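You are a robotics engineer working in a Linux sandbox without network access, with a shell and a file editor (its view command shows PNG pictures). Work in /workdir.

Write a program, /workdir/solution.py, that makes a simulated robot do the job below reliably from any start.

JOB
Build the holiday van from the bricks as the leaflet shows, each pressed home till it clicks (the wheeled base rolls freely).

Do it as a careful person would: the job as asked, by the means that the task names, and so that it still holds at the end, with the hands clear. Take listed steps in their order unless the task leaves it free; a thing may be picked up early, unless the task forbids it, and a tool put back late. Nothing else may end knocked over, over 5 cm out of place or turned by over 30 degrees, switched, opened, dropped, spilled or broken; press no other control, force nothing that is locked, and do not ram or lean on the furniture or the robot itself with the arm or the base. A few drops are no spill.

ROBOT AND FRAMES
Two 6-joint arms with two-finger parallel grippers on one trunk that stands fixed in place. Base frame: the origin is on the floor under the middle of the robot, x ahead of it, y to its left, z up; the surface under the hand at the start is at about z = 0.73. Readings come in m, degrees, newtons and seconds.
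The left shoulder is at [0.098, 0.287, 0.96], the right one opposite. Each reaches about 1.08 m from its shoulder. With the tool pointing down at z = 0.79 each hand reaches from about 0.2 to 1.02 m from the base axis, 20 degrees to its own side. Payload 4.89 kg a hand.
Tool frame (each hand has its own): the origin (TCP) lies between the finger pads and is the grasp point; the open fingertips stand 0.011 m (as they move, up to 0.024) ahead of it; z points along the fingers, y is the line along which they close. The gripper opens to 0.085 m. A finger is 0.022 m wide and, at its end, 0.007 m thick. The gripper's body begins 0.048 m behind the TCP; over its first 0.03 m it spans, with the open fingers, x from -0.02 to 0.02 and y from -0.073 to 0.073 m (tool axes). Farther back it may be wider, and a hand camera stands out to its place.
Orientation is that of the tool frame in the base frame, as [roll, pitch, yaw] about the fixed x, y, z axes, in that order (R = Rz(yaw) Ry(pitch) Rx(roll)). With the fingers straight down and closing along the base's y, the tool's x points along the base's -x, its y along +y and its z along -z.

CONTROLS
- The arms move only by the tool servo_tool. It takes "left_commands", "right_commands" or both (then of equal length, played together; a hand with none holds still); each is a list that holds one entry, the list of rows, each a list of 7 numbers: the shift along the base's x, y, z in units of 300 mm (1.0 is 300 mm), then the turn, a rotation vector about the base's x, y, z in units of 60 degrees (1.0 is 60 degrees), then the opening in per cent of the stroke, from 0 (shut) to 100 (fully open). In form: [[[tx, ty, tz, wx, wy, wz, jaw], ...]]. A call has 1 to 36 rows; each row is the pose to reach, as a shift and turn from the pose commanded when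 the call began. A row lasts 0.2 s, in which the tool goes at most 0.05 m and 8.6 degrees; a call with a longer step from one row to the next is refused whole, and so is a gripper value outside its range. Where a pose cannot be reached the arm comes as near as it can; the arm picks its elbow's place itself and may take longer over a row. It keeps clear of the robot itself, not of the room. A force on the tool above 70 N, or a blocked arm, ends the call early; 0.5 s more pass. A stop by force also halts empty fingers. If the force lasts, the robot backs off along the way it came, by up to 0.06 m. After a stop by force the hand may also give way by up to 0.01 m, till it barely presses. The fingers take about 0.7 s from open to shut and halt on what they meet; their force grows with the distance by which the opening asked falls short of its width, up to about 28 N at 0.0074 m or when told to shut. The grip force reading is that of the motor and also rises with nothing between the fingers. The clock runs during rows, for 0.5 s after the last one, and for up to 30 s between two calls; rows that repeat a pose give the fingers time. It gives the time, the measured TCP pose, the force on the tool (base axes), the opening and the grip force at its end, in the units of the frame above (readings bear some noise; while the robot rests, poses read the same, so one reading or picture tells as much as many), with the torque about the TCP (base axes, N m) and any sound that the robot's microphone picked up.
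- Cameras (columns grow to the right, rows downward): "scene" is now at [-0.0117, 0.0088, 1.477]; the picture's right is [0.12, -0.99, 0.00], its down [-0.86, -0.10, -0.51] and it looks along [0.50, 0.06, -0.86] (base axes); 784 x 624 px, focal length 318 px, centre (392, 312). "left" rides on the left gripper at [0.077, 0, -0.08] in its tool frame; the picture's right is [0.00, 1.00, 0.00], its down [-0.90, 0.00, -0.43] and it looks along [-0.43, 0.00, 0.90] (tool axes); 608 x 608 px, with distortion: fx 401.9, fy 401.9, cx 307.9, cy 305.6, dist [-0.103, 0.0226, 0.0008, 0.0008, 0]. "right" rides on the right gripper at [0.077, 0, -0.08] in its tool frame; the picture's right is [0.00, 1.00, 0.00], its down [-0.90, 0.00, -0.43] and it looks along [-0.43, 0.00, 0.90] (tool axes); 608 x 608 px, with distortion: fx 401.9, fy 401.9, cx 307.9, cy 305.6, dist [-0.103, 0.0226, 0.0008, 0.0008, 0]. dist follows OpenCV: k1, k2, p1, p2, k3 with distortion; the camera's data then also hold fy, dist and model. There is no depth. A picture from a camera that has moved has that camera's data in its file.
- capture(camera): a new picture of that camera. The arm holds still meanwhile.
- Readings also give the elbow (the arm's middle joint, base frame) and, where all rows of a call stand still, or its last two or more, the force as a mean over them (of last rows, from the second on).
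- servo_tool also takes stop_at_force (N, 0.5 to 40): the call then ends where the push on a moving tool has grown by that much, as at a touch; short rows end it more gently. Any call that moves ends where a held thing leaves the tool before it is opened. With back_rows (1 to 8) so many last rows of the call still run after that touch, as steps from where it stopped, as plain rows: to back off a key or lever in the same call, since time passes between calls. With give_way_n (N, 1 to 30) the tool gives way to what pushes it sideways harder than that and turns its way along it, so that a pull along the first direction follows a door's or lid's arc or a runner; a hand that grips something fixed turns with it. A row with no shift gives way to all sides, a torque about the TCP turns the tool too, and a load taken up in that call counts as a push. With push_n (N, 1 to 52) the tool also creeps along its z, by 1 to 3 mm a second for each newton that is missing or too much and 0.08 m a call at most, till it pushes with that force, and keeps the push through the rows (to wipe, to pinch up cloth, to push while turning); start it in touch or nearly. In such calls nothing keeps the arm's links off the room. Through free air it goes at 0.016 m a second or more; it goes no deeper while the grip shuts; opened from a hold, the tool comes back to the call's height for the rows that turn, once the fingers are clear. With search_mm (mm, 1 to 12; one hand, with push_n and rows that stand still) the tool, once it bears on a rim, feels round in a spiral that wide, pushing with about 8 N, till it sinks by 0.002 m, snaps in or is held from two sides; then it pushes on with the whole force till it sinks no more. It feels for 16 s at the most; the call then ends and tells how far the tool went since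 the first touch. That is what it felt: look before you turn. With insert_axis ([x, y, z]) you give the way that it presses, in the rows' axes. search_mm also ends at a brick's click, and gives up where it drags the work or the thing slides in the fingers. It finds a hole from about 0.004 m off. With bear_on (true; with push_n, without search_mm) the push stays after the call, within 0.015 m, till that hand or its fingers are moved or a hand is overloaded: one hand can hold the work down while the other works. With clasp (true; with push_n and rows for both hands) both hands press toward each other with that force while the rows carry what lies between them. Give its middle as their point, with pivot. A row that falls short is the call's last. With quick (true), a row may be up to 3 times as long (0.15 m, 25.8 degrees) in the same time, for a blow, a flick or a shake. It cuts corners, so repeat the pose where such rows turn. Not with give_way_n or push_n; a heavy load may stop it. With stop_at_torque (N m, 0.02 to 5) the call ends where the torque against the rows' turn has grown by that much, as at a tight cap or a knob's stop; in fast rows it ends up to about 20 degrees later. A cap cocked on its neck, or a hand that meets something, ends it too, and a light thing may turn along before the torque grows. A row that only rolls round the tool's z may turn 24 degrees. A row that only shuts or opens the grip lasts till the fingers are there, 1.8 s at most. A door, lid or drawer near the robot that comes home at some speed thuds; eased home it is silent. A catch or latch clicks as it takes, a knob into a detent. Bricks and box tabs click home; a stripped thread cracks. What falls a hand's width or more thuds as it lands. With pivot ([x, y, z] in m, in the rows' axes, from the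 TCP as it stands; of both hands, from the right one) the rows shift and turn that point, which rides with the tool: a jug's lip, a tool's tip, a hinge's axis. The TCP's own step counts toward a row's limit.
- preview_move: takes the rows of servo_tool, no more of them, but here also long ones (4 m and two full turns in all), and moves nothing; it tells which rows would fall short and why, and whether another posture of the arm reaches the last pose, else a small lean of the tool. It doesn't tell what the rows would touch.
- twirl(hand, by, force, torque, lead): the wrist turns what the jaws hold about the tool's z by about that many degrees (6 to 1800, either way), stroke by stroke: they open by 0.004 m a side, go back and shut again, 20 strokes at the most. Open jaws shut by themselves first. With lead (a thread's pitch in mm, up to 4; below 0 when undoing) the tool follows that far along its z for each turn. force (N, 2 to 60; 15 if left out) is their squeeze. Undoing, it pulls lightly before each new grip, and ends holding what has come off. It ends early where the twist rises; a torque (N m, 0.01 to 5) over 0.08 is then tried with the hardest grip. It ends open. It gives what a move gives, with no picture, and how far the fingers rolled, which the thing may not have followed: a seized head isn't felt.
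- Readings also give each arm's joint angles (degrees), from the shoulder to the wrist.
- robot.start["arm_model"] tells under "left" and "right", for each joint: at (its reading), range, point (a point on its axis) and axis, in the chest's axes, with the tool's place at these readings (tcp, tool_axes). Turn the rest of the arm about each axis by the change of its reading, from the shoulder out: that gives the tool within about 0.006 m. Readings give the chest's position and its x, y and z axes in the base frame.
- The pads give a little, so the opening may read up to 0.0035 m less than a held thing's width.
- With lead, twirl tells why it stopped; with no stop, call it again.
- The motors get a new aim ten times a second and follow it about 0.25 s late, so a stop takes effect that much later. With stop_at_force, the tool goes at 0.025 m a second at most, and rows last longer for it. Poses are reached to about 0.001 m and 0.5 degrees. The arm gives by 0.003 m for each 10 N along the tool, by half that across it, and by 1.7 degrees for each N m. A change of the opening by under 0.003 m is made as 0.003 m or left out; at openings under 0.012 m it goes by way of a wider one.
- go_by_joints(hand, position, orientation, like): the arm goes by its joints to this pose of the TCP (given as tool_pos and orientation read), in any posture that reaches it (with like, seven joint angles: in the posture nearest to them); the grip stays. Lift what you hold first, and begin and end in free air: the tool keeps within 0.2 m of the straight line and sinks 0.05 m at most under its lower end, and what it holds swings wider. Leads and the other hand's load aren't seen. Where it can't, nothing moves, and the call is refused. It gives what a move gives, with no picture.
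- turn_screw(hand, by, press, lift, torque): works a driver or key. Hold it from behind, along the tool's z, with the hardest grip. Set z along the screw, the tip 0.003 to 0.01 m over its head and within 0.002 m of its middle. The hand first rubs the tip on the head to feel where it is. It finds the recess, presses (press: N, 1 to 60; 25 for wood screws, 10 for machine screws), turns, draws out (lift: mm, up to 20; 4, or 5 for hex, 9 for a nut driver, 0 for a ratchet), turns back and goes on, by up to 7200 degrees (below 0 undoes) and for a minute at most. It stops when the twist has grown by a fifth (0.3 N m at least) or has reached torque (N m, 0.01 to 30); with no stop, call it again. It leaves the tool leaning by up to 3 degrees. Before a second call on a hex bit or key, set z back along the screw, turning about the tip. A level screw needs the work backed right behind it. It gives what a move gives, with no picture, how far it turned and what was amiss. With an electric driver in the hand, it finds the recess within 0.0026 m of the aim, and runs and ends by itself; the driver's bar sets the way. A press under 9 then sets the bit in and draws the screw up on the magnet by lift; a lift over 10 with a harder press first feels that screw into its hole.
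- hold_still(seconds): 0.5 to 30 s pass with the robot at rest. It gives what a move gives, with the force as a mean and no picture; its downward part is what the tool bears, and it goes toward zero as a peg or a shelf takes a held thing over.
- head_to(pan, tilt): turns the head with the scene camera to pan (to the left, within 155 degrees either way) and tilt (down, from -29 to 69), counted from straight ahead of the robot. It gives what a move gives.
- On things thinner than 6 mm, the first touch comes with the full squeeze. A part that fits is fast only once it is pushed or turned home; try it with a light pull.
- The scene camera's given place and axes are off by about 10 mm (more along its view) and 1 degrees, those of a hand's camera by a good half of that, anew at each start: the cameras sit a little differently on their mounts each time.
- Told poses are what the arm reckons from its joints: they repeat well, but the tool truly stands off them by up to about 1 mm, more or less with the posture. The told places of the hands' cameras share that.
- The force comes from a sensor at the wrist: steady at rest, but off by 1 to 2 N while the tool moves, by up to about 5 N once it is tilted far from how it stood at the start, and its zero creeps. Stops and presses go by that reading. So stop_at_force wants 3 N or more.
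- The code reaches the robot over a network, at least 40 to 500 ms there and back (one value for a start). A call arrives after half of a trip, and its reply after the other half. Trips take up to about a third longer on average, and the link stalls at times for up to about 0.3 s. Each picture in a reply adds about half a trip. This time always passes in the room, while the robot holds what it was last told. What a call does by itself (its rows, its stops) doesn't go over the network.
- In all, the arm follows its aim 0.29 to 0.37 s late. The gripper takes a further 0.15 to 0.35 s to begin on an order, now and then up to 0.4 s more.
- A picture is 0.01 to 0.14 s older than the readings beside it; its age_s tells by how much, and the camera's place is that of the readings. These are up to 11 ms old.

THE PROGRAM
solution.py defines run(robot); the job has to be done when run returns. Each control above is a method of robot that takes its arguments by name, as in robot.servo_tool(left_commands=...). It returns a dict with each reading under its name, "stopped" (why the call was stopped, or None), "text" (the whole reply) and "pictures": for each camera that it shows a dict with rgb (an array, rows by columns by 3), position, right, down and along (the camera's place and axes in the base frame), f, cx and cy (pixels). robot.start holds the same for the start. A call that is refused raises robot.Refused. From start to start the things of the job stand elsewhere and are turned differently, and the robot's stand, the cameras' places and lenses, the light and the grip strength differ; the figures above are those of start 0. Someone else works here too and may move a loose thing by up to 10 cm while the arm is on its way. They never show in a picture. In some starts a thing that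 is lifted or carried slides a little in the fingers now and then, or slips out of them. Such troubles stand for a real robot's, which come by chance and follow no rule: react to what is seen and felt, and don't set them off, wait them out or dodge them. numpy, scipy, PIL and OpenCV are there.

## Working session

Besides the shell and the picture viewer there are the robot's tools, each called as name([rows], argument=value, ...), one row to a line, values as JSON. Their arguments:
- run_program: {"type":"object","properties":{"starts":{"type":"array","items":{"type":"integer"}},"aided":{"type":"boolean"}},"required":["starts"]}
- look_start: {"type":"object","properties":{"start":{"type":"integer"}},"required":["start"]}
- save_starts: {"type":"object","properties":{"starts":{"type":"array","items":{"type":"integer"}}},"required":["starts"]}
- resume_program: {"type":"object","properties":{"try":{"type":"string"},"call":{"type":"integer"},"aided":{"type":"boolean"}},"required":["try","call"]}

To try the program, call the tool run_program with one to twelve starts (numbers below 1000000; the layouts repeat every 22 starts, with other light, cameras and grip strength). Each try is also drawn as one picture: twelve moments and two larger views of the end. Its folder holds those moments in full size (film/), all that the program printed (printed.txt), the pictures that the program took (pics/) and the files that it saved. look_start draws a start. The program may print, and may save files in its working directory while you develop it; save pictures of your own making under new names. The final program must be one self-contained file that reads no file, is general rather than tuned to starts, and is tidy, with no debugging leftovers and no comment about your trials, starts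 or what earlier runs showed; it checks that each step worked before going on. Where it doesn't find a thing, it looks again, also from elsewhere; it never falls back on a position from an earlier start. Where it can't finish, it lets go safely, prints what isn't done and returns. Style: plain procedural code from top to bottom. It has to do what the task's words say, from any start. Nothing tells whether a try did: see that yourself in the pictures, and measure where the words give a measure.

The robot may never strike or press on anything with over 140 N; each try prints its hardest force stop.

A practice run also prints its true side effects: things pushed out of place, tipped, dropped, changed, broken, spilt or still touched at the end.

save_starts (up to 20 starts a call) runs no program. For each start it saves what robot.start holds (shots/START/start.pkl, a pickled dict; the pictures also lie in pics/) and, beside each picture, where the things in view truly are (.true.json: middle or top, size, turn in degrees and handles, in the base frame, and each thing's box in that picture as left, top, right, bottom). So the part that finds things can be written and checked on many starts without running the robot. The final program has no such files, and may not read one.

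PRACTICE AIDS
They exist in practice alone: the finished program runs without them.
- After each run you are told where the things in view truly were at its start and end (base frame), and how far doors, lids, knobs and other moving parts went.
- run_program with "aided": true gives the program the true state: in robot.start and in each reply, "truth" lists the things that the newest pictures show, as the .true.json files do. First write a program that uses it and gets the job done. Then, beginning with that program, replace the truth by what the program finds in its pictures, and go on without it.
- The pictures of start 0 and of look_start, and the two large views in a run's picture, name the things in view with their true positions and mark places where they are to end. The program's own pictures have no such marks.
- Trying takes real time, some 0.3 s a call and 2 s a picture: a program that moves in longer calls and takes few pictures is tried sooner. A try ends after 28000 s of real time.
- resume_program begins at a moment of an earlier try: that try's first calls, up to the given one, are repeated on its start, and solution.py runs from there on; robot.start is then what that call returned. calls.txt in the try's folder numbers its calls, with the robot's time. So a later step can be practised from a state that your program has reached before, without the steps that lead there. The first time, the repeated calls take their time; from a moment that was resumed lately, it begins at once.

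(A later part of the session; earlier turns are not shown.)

```bash
cd /workdir; cut -c1-210 runs/010_start0/log.txt | awk 'NR<=175'
```

```text
   2   1  . l 7  [400.2 420.7 1119.9 y180.0 t179.9] [ 0.2  0.7 -0.1] F [0.0, -0.4, -0.3] w85.3 t2 
   4   2  . r 10  [399.9 -320.1 1120.0 y-180.0 t179.9] [-0.1 -0.1  0. ] F [0.7, 0.7, 0.2] w85.3 t5 
   4   2  > see_board ()
   8   2  < see_board True 
   8   2  > seek_van (left)
  12   3   . l 11  [424.2 106.1 1012.1 y177.0 t179.6] [-1.07 -0.33  0.1 ] F [0.0, -0.7, 0.2] w85.3 t11 
  13   4   look left view0
  14   4   = detect ((van[514.7 108.0 732.1 y88.3 t0.0] s0.65/1.00 r1775), ()) 
  15   4   = track_van True van[514.2 107.8 732.7 y88.0 t0.7] s0.66/1.00 r0
  15   4  < seek_van True 
  15   4  > calibrate (left)
  18   5   . l 7  [514.6 107.9 830.7 y177.0 t179.8] [ 0.32 -0.14 -0.08] F [-0.2, -0.4, -0.2] w85.3 t16 
  20   6   look left view1
  20   6   = track_van True van[514.8 109.4 731.9 y88.1 t0.4] s0.75/1.00 r0
  22   7   . l 5  [485.2 111.2 824.2 y176.9 t158.2] [0.33 0.1  0.02] F [-0.2, 0.2, -0.3] w85.3 t19 
  23   8   look left view2
  24   8   = track_van True van[518.2 109.6 734.7 y87.9 t0.3] s0.79/1.00 r0
  26   9   . l 6  [513.3 80.2 836.2 y177.1 t158.2] [0.07 0.59 0.31] F [0.4, 0.0, -0.5] w85.3 t23 
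  28  10   look left view3
  28  10   = track_van True van[515.1 113.2 732.4 y88.1 t0.4] s0.76/1.00 r0
  31  11   . l 8  [516.5 138.9 836.4 y177.0 t157.9] [ 0.14 -0.56  0.51] F [-0.5, -1.1, 0.1] w85.3 t27 
  32  12   look left view4
  33  12   = track_van True van[514.5 105.9 733.0 y88.1 t0.4] s0.75/1.00 r0
  36  13   . l 15  [515.0 109.2 829.6 y-108.2 t180.0] [ 0.2  -0.33 -0.41] F [0.2, 0.1, 0.0] w85.3 t32 
  37  14   look left view5
  38  14   = track_van True van[511.8 116.6 732.1 y88.1 t0.3] s0.72/1.00 r0
  42  15   . l 17  [514.5 109.9 829.5 y136.0 t179.7] [-0.34  0.44 -0.42] F [0.1, -0.3, -0.5] w85.3 t38 
  44  16   . l 6  [514.6 109.8 829.6 y101.9 t179.7] [-0.2   0.27 -0.41] F [0.3, -0.1, -0.3] w85.3 t41 
  45  17   look left view6
  46  17   = track_van True van[508.7 105.2 732.1 y88.1 t0.5] s0.72/1.00 r0
  46  17  < calibrate True [-0.3 -1.0 -11.5 y0.0 t0.5][508.8 111.2 741.8 y88.3 t0.1]
  46  17  > calibrate (right)
  50  18   . l 14  [399.6 420.2 1120.3 y-179.7 t180.0] [-0.4  0.2  0.3] F [0.5, -0.6, -0.1] w85.3 t46 
  53  19   . r 17  [508.3 111.0 839.8 y176.9 t180.0] [-0.56 -0.15 -0.11] F [-0.3, -0.4, 0.3] w85.3 t50 
  54  20   look right view7
  55  20   = track_van True van[506.4 111.6 742.5 y88.5 t0.8] s0.75/1.00 r0
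  57  21   . r 5  [476.9 113.1 834.9 y177.0 t158.1] [ 0.21 -0.13  0.16] F [1.2, 0.4, -0.7] w85.3 t54 
  59  22   look right view8
  59  22   = track_van True van[506.6 111.5 741.3 y88.4 t0.7] s0.80/1.00 r0
  61  23   . r 6  [505.3 81.6 835.8 y177.0 t158.0] [ 0.25 -0.14 -0.09] F [-1.0, 0.6, 0.9] w85.3 t57 
  63  24   look right view9
  63  24   = track_van True van[506.7 111.3 742.4 y88.8 t0.6] s0.76/1.00 r0
  67  25   . r 9  [507.8 141.4 836.4 y176.9 t157.8] [-0.39 -0.19  0.51] F [0.6, 0.0, -0.3] w85.3 t62 
  68  26   look right view10
  69  26   = track_van True van[506.5 111.8 742.0 y88.2 t0.8] s0.74/1.00 r0
  73  27   . r 15  [507.0 111.7 840.5 y-108.0 t179.6] [ 0.38  0.04 -0.06] F [0.6, 0.7, 0.1] w85.3 t67 
  74  28   look right view11
  75  28   = track_van True van[507.6 108.9 742.5 y88.5 t0.7] s0.71/1.00 r0
  79  29   . r 17  [507.3 111.7 840.2 y136.2 t179.7] [ 0.59  0.03 -0.35] F [-0.1, 0.2, 0.0] w85.3 t73 
  81  30   . r 6  [507.0 111.7 840.3 y102.2 t179.7] [ 0.38  0.04 -0.26] F [0.4, 0.4, -0.3] w85.3 t76 
  82  31   look right view12
  83  31   = track_van True van[508.7 113.5 742.4 y88.5 t0.9] s0.69/1.00 r0
  83  31  < calibrate True [-1.1 -0.4 1.4 y0.4 t0.7][508.8 111.0 741.9 y88.3 t0.1]
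  83  31  > survey (0)
  87  32   . r 17  [399.4 -319.3 1119.5 y179.9 t179.9] [-0.6  0.7 -0.5] F [-0.1, 0.5, 0.2] w85.3 t81 
  89  33   . l 5  [366.2 320.0 1031.9 y176.8 t179.8] [-0.16  0.19 -0.1 ] F [0.7, 0.2, 0.0] w85.3 t84 
  90  34   look left view13
  92  35   . l 8  [355.8 109.9 1032.4 y177.4 t179.7] [ 0.43 -0.2   0.4 ] F [0.3, -0.1, 0.4] w85.3 t87 
  94  36   look left view14
  97  37   . l 11  [399.7 419.9 1119.7 y179.6 t179.8] [-0.3 -0.1 -0.3] F [0.3, -0.7, 0.0] w85.3 t91 
  99  38   . r 9  [345.0 -89.8 1031.7 y177.2 t179.9] [ 0.1  -0.17 -0.3 ] F [0.0, 0.0, 0.7] w85.3 t94 
 101  39   look right view15
 103  40   . r 7  [333.3 -299.1 1032.3 y176.8 t179.9] [-0.61  0.24  0.3 ] F [-0.1, 0.8, -0.3] w85.3 t97 
 105  41   look right view16
 119  41   = detect ((brick[486.8 397.4 740.3 y19.2 t0.0] s0.77/1.00 r624, brick[323.9 64.5 739.4 y114.1 t0.0] s0.76/0.92 r656, brick[417.4 311.5 737.6 y92.9 t0.0] s0.74/1.00 r634, brick[369.9 428.7 744.3 y-76.
 130  41   = detect ((brick[398.2 -174.1 738.5 y133.5 t0.0] s0.77/0.93 r694, brick[323.8 65.5 740.4 y114.1 t0.0] s0.70/1.00 r518, plate[285.6 -23.9 742.8 y5.0 t0.0] s0.72/1.00 r631, plate[479.2 -238.1 742.2 y69
 135  41   = detect ((brick[398.2 -172.4 739.9 y133.4 t0.0] s0.73/1.00 r690, brick[324.2 66.2 741.2 y114.1 t0.0] s0.83/1.00 r775, slope[462.6 -317.0 738.8 y-2.9 t0.0] s0.72/1.00 r472, green[309.2 -368.3 731.3 y
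 135  41   = detect ((brick[398.8 -171.5 739.7 y133.6 t0.0] s0.69/1.00 r658, green[309.0 -361.7 739.0 y57.0 t0.0] s0.74/1.00 r265), ()) 
 135  41  < survey None [446.3 10.7 742.0 y-1.3 t0.0] n=14
     brick[486.8 397.4 740.3 y19.2 t0.0] s0.77/1.00 r624
     brick[417.4 311.5 737.6 y92.9 t0.0] s0.74/1.00 r634
     brick[369.9 428.7 744.3 y-76.8 t89.1] s0.68/1.00 r271
     yellow[437.2 218.1 741.4 y42.5 t0.0] s0.72/1.00 r407
     window[285.4 364.9 742.0 y13.3 t0.0] s0.78/1.00 r277
     window[313.0 130.4 742.1 y176.4 t0.0] s0.72/1.00 r384
     windscreen[326.3 269.9 742.2 y142.7 t0.0] s0.69/1.00 r463
     brick[398.2 -174.1 738.5 y133.5 t0.0] s0.77/0.93 r694
     plate[285.6 -23.9 742.8 y5.0 t0.0] s0.72/1.00 r631
     brick[324.2 66.2 741.2 y114.1 t0.0] s0.83/1.00 r775
     slope[462.6 -317.0 738.8 y-2.9 t0.0] s0.72/1.00 r472
     red[311.5 -227.7 739.3 y13.2 t0.0] s0.83/1.00 r353
     plate[479.6 -238.6 742.0 y68.8 t0.0] s0.72/1.00 r744
     green[309.0 -361.7 739.0 y57.0 t0.0] s0.74/1.00 r265
 135  41  #### BUILD 0 brick
 135  41  > fetch (brick, [-16.0 0.0 31.9 y0.0 t0.0])
 135  41   = plan_for <right brick tool[324.2 66.2 762.3 y114.1 t180.0] w64/75 BUILD> 
 135  41   > inspect (right, brick[324.2 66.2 741.2 y114.1 t0.0] s0.83/1.00 r775, -65.9)
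 161  42    . r 13  [324.3 65.8 837.3 y114.0 t179.8] [ 0.13 -0.42 -0.67] F [0.3, 0.3, 0.1] w85.3 t132 
 162  43    look right view17
 162  43    = detect ((brick[324.6 65.2 741.1 y113.9 t0.0] s0.83/1.00 r754, plate[286.4 -24.5 742.0 y5.0 t0.0] s0.80/0.73 r481, window[314.0 129.8 741.8 y176.5 t0.0] s0.88/1.00 r311), ()) 
 162  43   < inspect brick[324.6 65.2 741.1 y113.9 t0.0] s0.83/1.00 r754 
 162  43   = plan_for <right brick tool[324.6 65.2 762.1 y113.9 t180.0] w64/75 BUILD> 
 162  43   > grasp (<right brick tool[324.6 65.2 762.1 y113.9 t180.0] w64/75 BUILD>)
 164  44    . r 1  [324.6 65.7 837.5 y114.0 t179.8]  F [-0.1, 0.4, 0.2] w74.0 t135 
 165  45    . r 3  [324.7 65.6 817.4 y114.0 t179.7] [0.09 0.43 0.26] F [0.3, 0.1, 0.5] w74.0 t137 
 168  46    . r 15 {'stop_at_force': 6} [324.8 65.2 762.7 y114.0 t179.8] [0.19 0.03 0.56] F [0.4, -0.1, 0.2] w74.0 t141 
 176  47    . r 1  [324.8 65.2 763.0 y114.0 t179.8]  F [0.4, 0.4, 2.0] w63.6 t143 
 176  47   < grasp True 
 176  47  < fetch True 
 176  47  > put_on ([-16.0 0.0 31.9 y0.0 t0.0])
 183  48   . r 9  [508.7 94.3 827.0 y88.0 t179.9] [ 0.26 -0.61 -1.14] F [-0.3, 0.3, 0.3] w63.6 t146 
 185  49   look right view18
 185  49   = see_held True [0.1 -0.7 21.4 y0.2 t179.6]
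 185  49   = track_van True van[508.7 110.9 741.4 y88.2 t0.2] s0.63/0.61 r0
 187  50   . r 2  [508.5 94.2 826.8 y88.6 t179.0] [-0.35 -0.19 -0.2 ] F [-0.3, 0.6, 0.6] w63.6 t149 
 192  51   . r 8 {'stop_at_force': 5} [509.3 94.9 800.7 y88.6 t179.5] [0.45 0.51 0.33] F [0.3, 0.3, 0.3] w63.6 t152 
 192  51   > line_up ([-16.0 0.0 31.9 y0.0 t0.0], [0.  0.  5.8])
 193  52    look right view19
 193  52    = see_held True [-0.3 -0.3 21.1 y0.1 t179.5]
 193  52    = track_van True van[508.9 110.7 741.8 y88.2 t0.1] s0.61/0.57 r0
 196  53    . r 2  [508.2 94.8 800.9 y88.1 t179.5] [-0.52 -0.1   0.29] F [0.0, 0.5, 0.1] w63.6 t154 
 198  54    look right view20
 198  54    = see_held True [-0.2 -0.3 21.2 y0.1 t179.5]
 198  54    = track_van True van[508.7 110.8 741.8 y88.2 t0.1] s0.62/0.57 r0
 200  55    . r 2  [509.3 94.8 800.9 y88.6 t179.5] [ 0.66 -0.04  0.19] F [-0.1, 0.4, 0.2] w63.6 t156 
 202  56    look right view21
 202  56    = see_held True [-0.2 -0.3 21.5 y0.1 t179.5]
 202  56    = track_van True van[508.9 110.8 741.7 y88.2 t0.1] s0.61/0.57 r0
 205  57    . r 2  [508.2 94.5 800.7 y88.1 t179.5] [-0.56 -0.33 -0.17] F [0.5, 0.5, 0.1] w63.6 t159 
 206  58    look right view22
 207  58    = see_held True [0.1 -0.0 21.1 y0.1 t179.5]
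 207  58    = track_van True van[509.0 110.8 741.9 y88.2 t0.1] s0.62/0.57 r0
 209  59    . r 2  [509.1 95.0 800.9 y88.5 t179.5] [0.49 0.4  0.29] F [0.1, 0.4, 0.3] w63.6 t162 
 215  60   . r 4  [508.2 94.7 798.2 y88.5 t179.5] [-0.41  0.11  0.09] F [1.1, 0.6, 1.9] w63.6 t164 
 215  60   > press (right, (12, 20, 28, 34))
 227  61    . r 6 {'push_n': 12} [508.4 95.2 797.9 y88.5 t179.4]  F [-1.9, 0.4, 11.3] w63.6 t166 
 241  62    . r 6 {'push_n': 20} [508.5 95.6 797.6 y88.5 t179.3]  F [-3.5, 0.6, 19.6] w63.6 t168 
 256  63    . r 6 {'push_n': 28} [508.7 96.7 790.1 y88.5 t179.3]  F [-4.6, 0.7, 24.9] w63.6 t170 heard: click 
 256  63   < press True 
 271  64   . r 5  [508.7 95.8 790.2 y88.5 t179.4] [ 0.   -0.9  -6.54] F [-4.5, 0.3, 11.3] w63.6 t173 
 281  65   . r 3  [508.5 95.4 790.2 y88.5 t179.4] [-0.2  -0.4  -2.97] F [1.1, 0.4, 2.0] w63.6 t174 
 281  65  > release ()
 289  66   . r 1  [508.4 95.1 790.0 y88.5 t179.4]  F [-0.1, 0.2, 0.3] w76.0 t176 
 291  67   . r 4  [508.8 94.1 844.6 y88.5 t179.4] [ 0.02 -0.81 -0.6 ] F [0.4, -0.2, 0.0] w76.0 t178 
 291  67  < release brick[508.4 95.7 769.1 y88.4 t0.3] s0.00/0.00 r0 
 292  68   look right view23
 292  68   = track_van True van[508.5 111.4 741.9 y88.4 t0.1] s0.66/0.70 r0
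 292  68  = check_seat [-0.2 -0.1 -0.2 y0.0 t0.4] 
 292  68  #### BUILD 1 brick
 292  68  > fetch (brick, [-48.0 0.0 31.9 y0.0 t0.0])
 292  68   = plan_for <left brick tool[417.4 311.5 758.7 y92.9 t180.0] w64/69 BUILD> 
 292  68   > inspect (left, brick[417.4 311.5 737.6 y92.9 t0.0] s0.74/1.00 r634, -87.1)
 296  69    . r 16  [399.2 -319.4 1119.3 y179.6 t179.8] [-0.8  0.6 -0.7] F [-0.2, 0.4, 0.1] w76.0 t184 
 299  70    . l 14  [417.3 311.8 834.2 y93.2 t179.9] [-0.1   0.25 -0.15] F [0.3, -0.1, 0.5] w85.3 t188 
 301  71    look left view24
 302  71    = detect ((brick[416.2 311.3 741.6 y93.0 t0.0] s0.82/1.00 r687, brick[486.5 397.0 741.6 y19.1 t0.0] s0.82/1.00 r659, yellow[437.2 217.0 741.1 y42.4 t0.0] s0.87/1.00 r545, windscreen[326.3 269.7 742.
 302  71   < inspect brick[416.2 311.3 741.6 y93.0 t0.0] s0.82/1.00 r687 
 302  71   = plan_for <left brick tool[416.0 315.3 762.7 y93.0 t180.0] w64/75 BUILD> 
 302  71   > grasp (<left brick tool[416.0 315.3 762.7 y93.0 t180.0] w64/75 BUILD>)
 305  72    . l 1  [417.3 311.9 834.3 y93.2 t179.8]  F [0.4, -0.3, 0.4] w74.4 t192 
 308  73    . l 3  [416.0 315.1 817.9 y92.8 t179.8] [-0.03 -0.16  0.25] F [0.7, -0.4, 0.1] w74.4 t194 
 312  74    . l 15 {'stop_at_force': 6} [416.7 315.1 762.6 y92.8 t179.8] [ 0.67 -0.16 -0.05] F [0.3, -0.2, 0.6] w74.4 t198 
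 318  75    . l 1  [416.2 315.1 766.1 y92.9 t179.9]  F [0.0, -0.5, -0.1] w0.0 t200 STOP stopped in row 1 (left hand): the force on the tool passed its limit at 91 N (the readings are from after the stop); the c
 322  76    . l 1  [416.3 315.1 766.0 y92.9 t179.9]  F [0.1, -0.7, 0.3] w74.8 t202 
 323  77    . l 3  [416.2 315.1 817.8 y92.9 t179.9] [ 0.17 -0.16  0.15] F [0.2, -0.6, -0.3] w74.8 t204 
 323  77   < grasp False 
 324  77   = plan_for <left brick tool[416.4 307.3 762.7 y93.0 t180.0] w64/69 BUILD> 
 324  77   > inspect (left, brick[416.2 311.3 741.6 y93.0 t0.0] s0.82/1.00 r687, -87.02)
 326  78    . l 3  [416.2 311.7 838.3 y92.9 t179.8] [-0.04  0.43  0.  ] F [0.1, -0.6, -0.7] w74.8 t206 
 327  79    look left view25
 328  79    = detect ((brick[501.9 310.4 741.3 y93.1 t0.0] s0.88/1.00 r769, brick[486.6 397.3 741.7 y19.1 t0.0] s0.81/1.00 r652, yellow[437.4 217.4 741.2 y42.3 t0.0] s0.88/1.00 r533, windscreen[326.5 269.9 742.
 328  79   = plan_for <left brick tool[501.9 310.4 762.4 y93.1 t180.0] w64/75 BUILD> 
 328  79   > inspect (left, brick[501.9 310.4 741.3 y93.1 t0.0] s0.88/1.00 r769, -86.87)
 331  80    . l 4  [502.0 309.6 837.4 y93.4 t179.6] [ 0.14 -0.78 -0.63] F [-0.4, -0.6, -0.3] w74.8 t210 
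 332  81    look left view26
 334  81    = detect ((brick[501.5 310.3 741.2 y92.8 t0.0] s0.82/1.00 r679, brick[486.4 397.3 741.5 y19.0 t0.0] s0.71/0.99 r449, yellow[436.6 215.7 739.7 y42.4 t0.0] s0.86/0.42 r139), ()) 
 334  81   < inspect brick[501.5 310.3 741.2 y92.8 t0.0] s0.82/1.00 r679 
 334  81   = plan_for <left brick tool[501.5 310.3 762.3 y92.8 t180.0] w64/75 BUILD> 
 334  81   > grasp (<left brick tool[501.5 310.3 762.3 y92.8 t180.0] w64/75 BUILD>)
 337  82    . l 1  [501.9 309.7 837.5 y93.4 t179.6]  F [-0.5, -0.6, 0.1] w74.8 t214 
 339  83    . l 3  [501.8 310.8 817.7 y92.9 t179.6] [0.33 0.52 0.43] F [0.2, -0.5, 0.5] w74.8 t216 
 343  84    . l 15 {'stop_at_force': 6} [501.2 310.4 762.5 y92.9 t179.6] [-0.27  0.12  0.23] F [-0.1, -0.8, -0.2] w74.8 t220 
 351  85    . l 1  [501.2 310.4 762.8 y92.9 t179.7]  F [0.0, -0.5, -0.1] w63.6 t222 
 351  85   < grasp True 
 351  85  < fetch True 
```

```bash
cd /workdir && wc -l src/*.py devtail.py && cat mk.sh && cat src/a_geom.py
```

```text
  325 src/a_geom.py
  157 src/b_vision.py
  311 src/c_detect.py
  160 src/d_motion.py
  190 src/e_plan.py
  418 src/f_task.py
   57 devtail.py
 1618 total
#!/bin/bash
# mk.sh [limit] : dev build ; mk.sh final : clean build
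cd /workdir; cat src/[a-z]_*.py > solution.py
if [ "$1" != final ]; then cat devtail.py >> solution.py; echo "_LIMIT = ${1:-99}" >> solution.py; fi
python3 -m py_compile solution.py && wc -l solution.py
"""Builds the holiday van of the leaflet from loose bricks, with two arms.

The bricks are found by fitting their edge models to the pictures of the hand
cameras. Each is set upright if need be, taken, lined up with the van in one
picture that shows both, and pressed home till it clicks.
"""
import itertools

import cv2
import numpy as np
from scipy.optimize import least_squares
from scipy.spatial import cKDTree
from scipy.spatial.transform import Rotation

MM = 0.001
UP = np.array([0.0, 0.0, 1.0])
HANDS = ("left", "right")
PARKS = {"left": np.array([0.40, 0.42, 1.12]), "right": np.array([0.40, -0.32, 1.12])}
STROKE = 85.3 * MM
APPROACH = 0.055

TABLE_Z = 0.730
BOARD_Z = 0.742
BOARD_HALF = np.array([0.17, 0.40])

PITCH = 16 * MM
LAYER = 19.2 * MM
PLATE = 6.4 * MM
STUD = 4.25 * MM
DECK = 31.9 * MM
WALL = 2.4 * MM
PLAY = 0.2 * MM

# Studs along x and y, body height and colour. A part's origin is the middle of
# its underside; on the van its x points ahead and the fingers close along its y.
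KINDS = {
    "brick": (2, 4, LAYER, "blue"),
    "slope": (2, 4, LAYER, "blue"),
    "windscreen": (1, 4, 2 * LAYER, "white"),
    "window": (3, 1, 2 * LAYER, "white"),
    "plate": (3, 4, PLATE, "white"),
    "red": (2, 2, LAYER, "red"),
    "yellow": (2, 2, LAYER, "yellow"),
    "green": (2, 2, LAYER, "green"),
    "van": (8, 4, DECK, "any"),
}

LOOSE = [kind for kind in KINDS if kind != "van"]

# How far the fingertips stay above a part's underside when it is pressed on.
TIP_ROOM = {"brick": 3 * MM, "slope": 2 * MM, "windscreen": 14 * MM, "window": 16 * MM, "plate": 0.8 * MM,
            "red": 6.5 * MM, "yellow": 6.5 * MM, "green": 6.5 * MM}

# The leaflet: its step, the part, its middle in studs from the middle of the
# base (ahead, left) and its height over the deck.
LEAFLET = [
    (2, "brick", -1, 0, 0),
    (2, "brick", -3, 0, 0),
    (3, "brick", 1, 0, 0),
    (3, "slope", 3, 0, 0),
    (4, "windscreen", 1.5, 0, LAYER),
    (4, "brick", -3, 0, LAYER),
    (5, "window", -0.5, 1.5, LAYER),
    (5, "window", -0.5, -1.5, LAYER),
    (6, "brick", -3, 0, 2 * LAYER),
    (7, "plate", -2.5, 0, 3 * LAYER),
    (7, "plate", 0.5, 0, 3 * LAYER),
    (8, "yellow", -1, 0, 3 * LAYER + PLATE),
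    (8, "red", -3, 0, 3 * LAYER + PLATE),
    (8, "green", 1, 0, 3 * LAYER + PLATE),
]


# ---------------------------------------------------------------- poses

def frame(rotation=None, place=(0, 0, 0)):
    pose = np.eye(4)
    if rotation is not None:
        pose[:3, :3] = rotation
    pose[:3, 3] = place
    return pose


def turn(axis, degrees):
    axis = np.eye(3)["xyz".index(axis)] if isinstance(axis, str) else unit(axis)
    return cv2.Rodrigues(axis * np.radians(degrees))[0]


def unit(vector):
    vector = np.asarray(vector, float)
    return vector / np.maximum(np.linalg.norm(vector, axis=-1, keepdims=True), 1e-12)


def carry(pose, points):
    return np.asarray(points) @ pose[:3, :3].T + pose[:3, 3]


def inverse(pose):
    return frame(pose[:3, :3].T, -pose[:3, :3].T @ pose[:3, 3])


def shifted(pose, by):
    return frame(pose[:3, :3], pose[:3, 3] + by)


def rotvec(rotation):
    return Rotation.from_matrix(rotation).as_rotvec()


def nudged(pose, step, centre):
    """The pose after a shift step[:3] and a turn step[3:] about the centre."""
    spin = cv2.Rodrigues(np.asarray(step[3:], float))[0]
    return frame(spin @ pose[:3, :3], centre + spin @ (pose[:3, 3] - centre) + step[:3])


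def angle(a, b):
    return np.degrees(np.arccos(np.clip(unit(a) @ unit(b), -1, 1)))


def heading(pose):
    return np.degrees(np.arctan2(pose[1, 0], pose[0, 0]))


def least_turn(a, b):
    """The smallest rotation that takes the direction a to b."""
    return turn(np.cross(a, b), angle(a, b))


DOWN = np.diag([-1.0, 1.0, -1.0])


# ---------------------------------------------------------------- part models

# An edge sample: place, direction, the two faces' normals, type, weighted length.
CONVEX, CONCAVE, SMOOTH = 0, 1, 2


def line_edge(a, b, normal1, normal2, sort=CONVEX, trust=1.0):
    a, b = np.array(a, float), np.array(b, float)
    length = np.linalg.norm(b - a)
    count = max(2, round(length / (1.5 * MM)))
    places = a + np.outer((np.arange(count) + 0.5) / count, b - a)
    rest = np.r_[unit(b - a), normal1, normal2, sort, trust * length / count]
    return np.c_[places, np.tile(rest, (count, 1))]


def ring_edge(centre, radius, facing, outward, sort=CONVEX, trust=1.0):
    count = max(12, round(2 * np.pi * radius / (1.8 * MM)))
    arc = np.arange(count) * 2 * np.pi / count
    out = np.c_[np.cos(arc), np.sin(arc), 0 * arc]
    rest = np.tile([sort, trust * 2 * np.pi * radius / count], (count, 1))
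    return np.c_[centre + radius * out, np.cross(UP, out), np.tile(facing * UP, (count, 1)), outward * out, rest]


def moved_edges(edges, pose):
    turned = edges[:, :12].reshape(-1, 4, 3) @ pose[:3, :3].T
    turned[:, 0] += pose[:3, 3]
    return np.c_[turned.reshape(-1, 12), edges[:, 12:]]


def prism(outline, half, hollow=False):
    """Edges and bounding planes of an anticlockwise (x, z) outline drawn out along y."""
    corners = np.insert(np.array(outline, float), 1, 0, axis=1)
    side = np.array([0.0, 1.0, 0.0])
    normals = unit(np.cross(side, np.roll(corners, -1, 0) - corners))
    faces = -normals if hollow else normals
    edges = []
    for i, corner in enumerate(corners):
        edges.append(line_edge(corner - half * side, corner + half * side, faces[i - 1], faces[i],
                               CONCAVE if hollow else CONVEX, 0.3 if hollow else 1.0))
        for end in (-side, side):
            edges.append(line_edge(corner + half * end, corners[(i + 1) % len(corners)] + half * end,
                                   faces[i], end, CONVEX, 0.7 if hollow else 1.0))
    planes = np.r_[np.c_[normals, (normals * corners).sum(1)], [[0, 1, 0, half], [0, -1, 0, half]]]
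    return np.vstack(edges), np.resize(planes, (10, 4))


def rectangle(x0, x1, z0, z1):
    return [(x0, z0), (x1, z0), (x1, z1), (x0, z1)]


def block(low, high):
    """The bounding planes of a box."""
    return np.resize(np.c_[np.r_[np.eye(3), -np.eye(3)], np.r_[high, -np.array(low)]], (10, 4))


def post(x, y, z0, z1, radius):
    """The bounding planes of an eight-sided post inside an upright cylinder."""
    arc = np.arange(8) * np.pi / 4
    sides = np.c_[np.cos(arc), np.sin(arc), 0 * arc, 0.92 * radius + x * np.cos(arc) + y * np.sin(arc)]
    return np.r_[sides, [[0, 0, 1, z1], [0, 0, -1, -z0]]]


def moved_solids(solids, pose):
    normals = solids[..., :3] @ pose[:3, :3].T
    return np.concatenate([normals, (solids[..., 3] + normals @ pose[:3, 3])[..., None]], -1)


def cylinder_edges(radius, z0, z1, trust=1.0):
    edges = [ring_edge(z0 * UP, radius, -1, 1, trust=trust), ring_edge(z1 * UP, radius, 1, 1, trust=trust)]
    for degrees in range(0, 360, 10):
        out, before, after = (turn("z", degrees + d)[:, 0] for d in (0, -5, 5))
        edges.append(line_edge(radius * out + z0 * UP, radius * out + z1 * UP, before, after, SMOOTH, trust))
    return np.vstack(edges)


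def build_model(kind):
    nx, ny, height, _ = KINDS[kind]
    hx, hy = nx * PITCH / 2 - PLAY, ny * PITCH / 2 - PLAY
    if kind == "green":
        edges, solids = [cylinder_edges(hx, 0, height)], [post(0, 0, 0, height, hx)]
    elif kind in ("window", "windscreen"):
        wide, thin = max(hx, hy), min(hx, hy)
        x, z0, z1 = wide - 4.8 * MM, 6.4 * MM, height - 6.1 * MM
        bars = [block((a, -thin, c), (b, thin, d)) for a, b, c, d in
                ((-wide, wide, 0, z0), (-wide, wide, z1, height), (-wide, -x, 0, height), (x, wide, 0, height))]
        rims = np.r_[prism(rectangle(-wide, wide, 0, height), thin)[0], prism(rectangle(-x, x, z0, z1), thin, True)[0]]
        facing = frame(turn("z", 90 if hy > hx else 0))
        edges, solids = [moved_edges(rims, facing)], list(moved_solids(np.array(bars), facing))
    else:
        outline = rectangle(-hx, hx, height - 9.8 * MM if kind == "van" else 0, height)
        if kind == "slope":
            outline = [(-hx, 0), (hx, 0), (hx, 6.8 * MM), (-PLAY, height), (-hx, height)]
        body = prism(outline, hy)
        edges, solids = [body[0]], [body[1]]
    if kind == "van":
        for x, y in itertools.product((-49 * MM, 49 * MM), (-39.5 * MM, 39.5 * MM)):
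            hub = frame(turn("x", 90), (x, y, 14 * MM))
            edges.append(moved_edges(cylinder_edges(14 * MM, -5.5 * MM, 5.5 * MM, 0.3), hub))
            solids.append(moved_solids(post(0, 0, -5.5 * MM, 5.5 * MM, 14 * MM), hub))
    else:
        rim = np.array([(-1, -1, 0), (1, -1, 0), (1, 1, 0), (-1, 1, 0)]) * (hx - WALL, hy - WALL, 0)
        edges += ([ring_edge(0 * UP, hx - WALL, -1, 0, trust=0.6)] if kind == "green" else
                  [line_edge(a, b, -UP, -UP, trust=0.6) for a, b in zip(rim, np.roll(rim, 1, 0))])
        for i, j in itertools.product(range(1, nx), range(1, ny)):
            tube = np.array([i - nx / 2, j - ny / 2, 0]) * PITCH
            edges += [ring_edge(tube, radius, -1, 0, trust=0.6) for radius in (6.5 * MM, 4.7 * MM)]
    bodies = len(solids)
    for i, j in itertools.product(range(1 if kind == "slope" else nx), range(ny)):
        foot = np.array([(i - (nx - 1) / 2) * PITCH, (j - (ny - 1) / 2) * PITCH, height])
        edges += [ring_edge(foot + STUD * UP, 2.9 * MM, 1, -1, trust=0.7),
                  ring_edge(foot + STUD * UP, 4.55 * MM, 1, 1, trust=0.35),
                  ring_edge(foot, 4.7 * MM, 1, 1, CONCAVE, 0.35)]
        solids.append(post(foot[0], foot[1], height, height + 0.9 * STUD, 4.7 * MM))
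    low, high = np.array([-hx, -hy, 0]), np.array([hx, hy, height + STUD])
    if kind == "van":
        low[1], high[1] = -45 * MM, 45 * MM
    return packed(np.vstack(edges), np.array(solids[:bodies]), np.array(solids[bodies:]), box_skin(low, high))


def box_skin(low, high):
    """Points all over the faces of a box."""
    ticks = [np.linspace(a, b, 2 + int((b - a) / (5 * MM))) for a, b in zip(low, high)]
    points = np.array(list(itertools.product(*ticks)))
    return points[((points == low) | (points == high)).any(1)]


def packed(edges, bodies, studs, skin):
    low, high = skin.min(0), skin.max(0)
    return {"edges": edges, "bodies": bodies, "studs": studs, "solids": np.concatenate([bodies, studs]), "skin": skin,
            "high": high, "middle": (low + high) / 2, "corners": np.array(list(itertools.product(*zip(low, high))))}


def within(points, solids, margin=0.0):
    """Which of the points lie in one of the convex solids."""
    return (solids[..., :3] @ points.T < solids[..., 3, None] + margin).all(1).any(0)


def joined(van, kind, seat):
    """The model of the van with one more part on it."""
    part = MODELS[kind]
    cover = moved_solids(block(part["corners"][0], part["high"] - STUD * UP)[None], seat)
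    tops = np.array([[(s[0, 3] - s[4, 3]) / 2, (s[2, 3] - s[6, 3]) / 2, s[8, 3]] for s in van["studs"]])
    return packed(np.r_[van["edges"][~within(van["edges"][:, :3] + MM * UP, cover, -0.5 * MM)],
                        moved_edges(part["edges"][part["edges"][:, 8] + part["edges"][:, 11] > -1.5], seat)],
                  np.r_[van["bodies"], moved_solids(part["bodies"], seat)],
                  np.r_[van["studs"][~within(tops, cover)], moved_solids(part["studs"], seat)],
                  np.r_[van["skin"], carry(seat, part["skin"])])


MODELS = {kind: build_model(kind) for kind in KINDS}


def hidden(points, eye, solids):
    """Which of the points have one of the convex solids between them and the eye."""
    start = (solids[..., 3, None] - 0.1 * MM - solids[..., :3] @ points.T).astype(np.float32)
    rate = (solids[..., :3] @ (eye - points).T).astype(np.float32)
    rate[np.abs(rate) < 1e-9] = 1e-9
    cross = start / rate
    enter = np.where(rate < 0, cross, 0).max(1)
    leave = np.where(rate > 0, cross, 1).min(1)
    return (np.maximum(enter, 0) < np.minimum(leave, 1)).any(0)


def facing_edges(edges, eye):
    ray = eye - edges[:, :3]
    front1, front2 = (edges[:, 6:9] * ray).sum(1) > 0, (edges[:, 9:12] * ray).sum(1) > 0
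    return np.choose(edges[:, 12].astype(int), [front1 | front2, front1 & front2, front1 ^ front2])


def tip_reach(opening):
    """How far the fingertips stand ahead of the TCP at this opening."""
    return np.interp(opening, np.array([0, 16, 32, 47, 64, 75, 85.3]) * MM,
                     np.array([24, 24.4, 23.5, 21.4, 18, 14.7, 10.9]) * MM)


def gripper_boxes(opening):
    """The gripper as boxes (low, high) in the tool frame, the two pads first."""
    half, tip = opening / 2 / MM, tip_reach(opening) / MM
    boxes = []
    for wide, y0, y1, z0, z1 in ((11, half, half + 7.5, tip - 38, tip),
                                 (7.5, half + 7.5, half + 13.5, tip - 38, tip - 6),
                                 (19.5, half, half + 16, tip - 56, tip - 37),
                                 (15, half, half + 33, tip - 62, tip - 43),
                                 (19.5, 0.6 * half, 74, -92, tip - 56)):
        boxes += [((-wide, y0, z0), (wide, y1, z1)), ((-wide, -y1, z0), (wide, -y0, z1))]
    boxes += [((-20, -42, -100), (20, 42, -48)), ((-56, -38, -240), (38, 38, -82)), ((65, -15, -117), (101, 15, -82))]
    return np.array(boxes, float) * MM


def gripper_points(opening):
    """Points throughout the gripper, in the tool frame."""
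    shares = np.array(list(itertools.product(np.linspace(0, 1, 4), (0, 1), (0, 0.3, 1))))
    low, high = gripper_boxes(opening).transpose(1, 0, 2)[:, :, None]
    return (low + shares * (high - low)).reshape(-1, 3)
```

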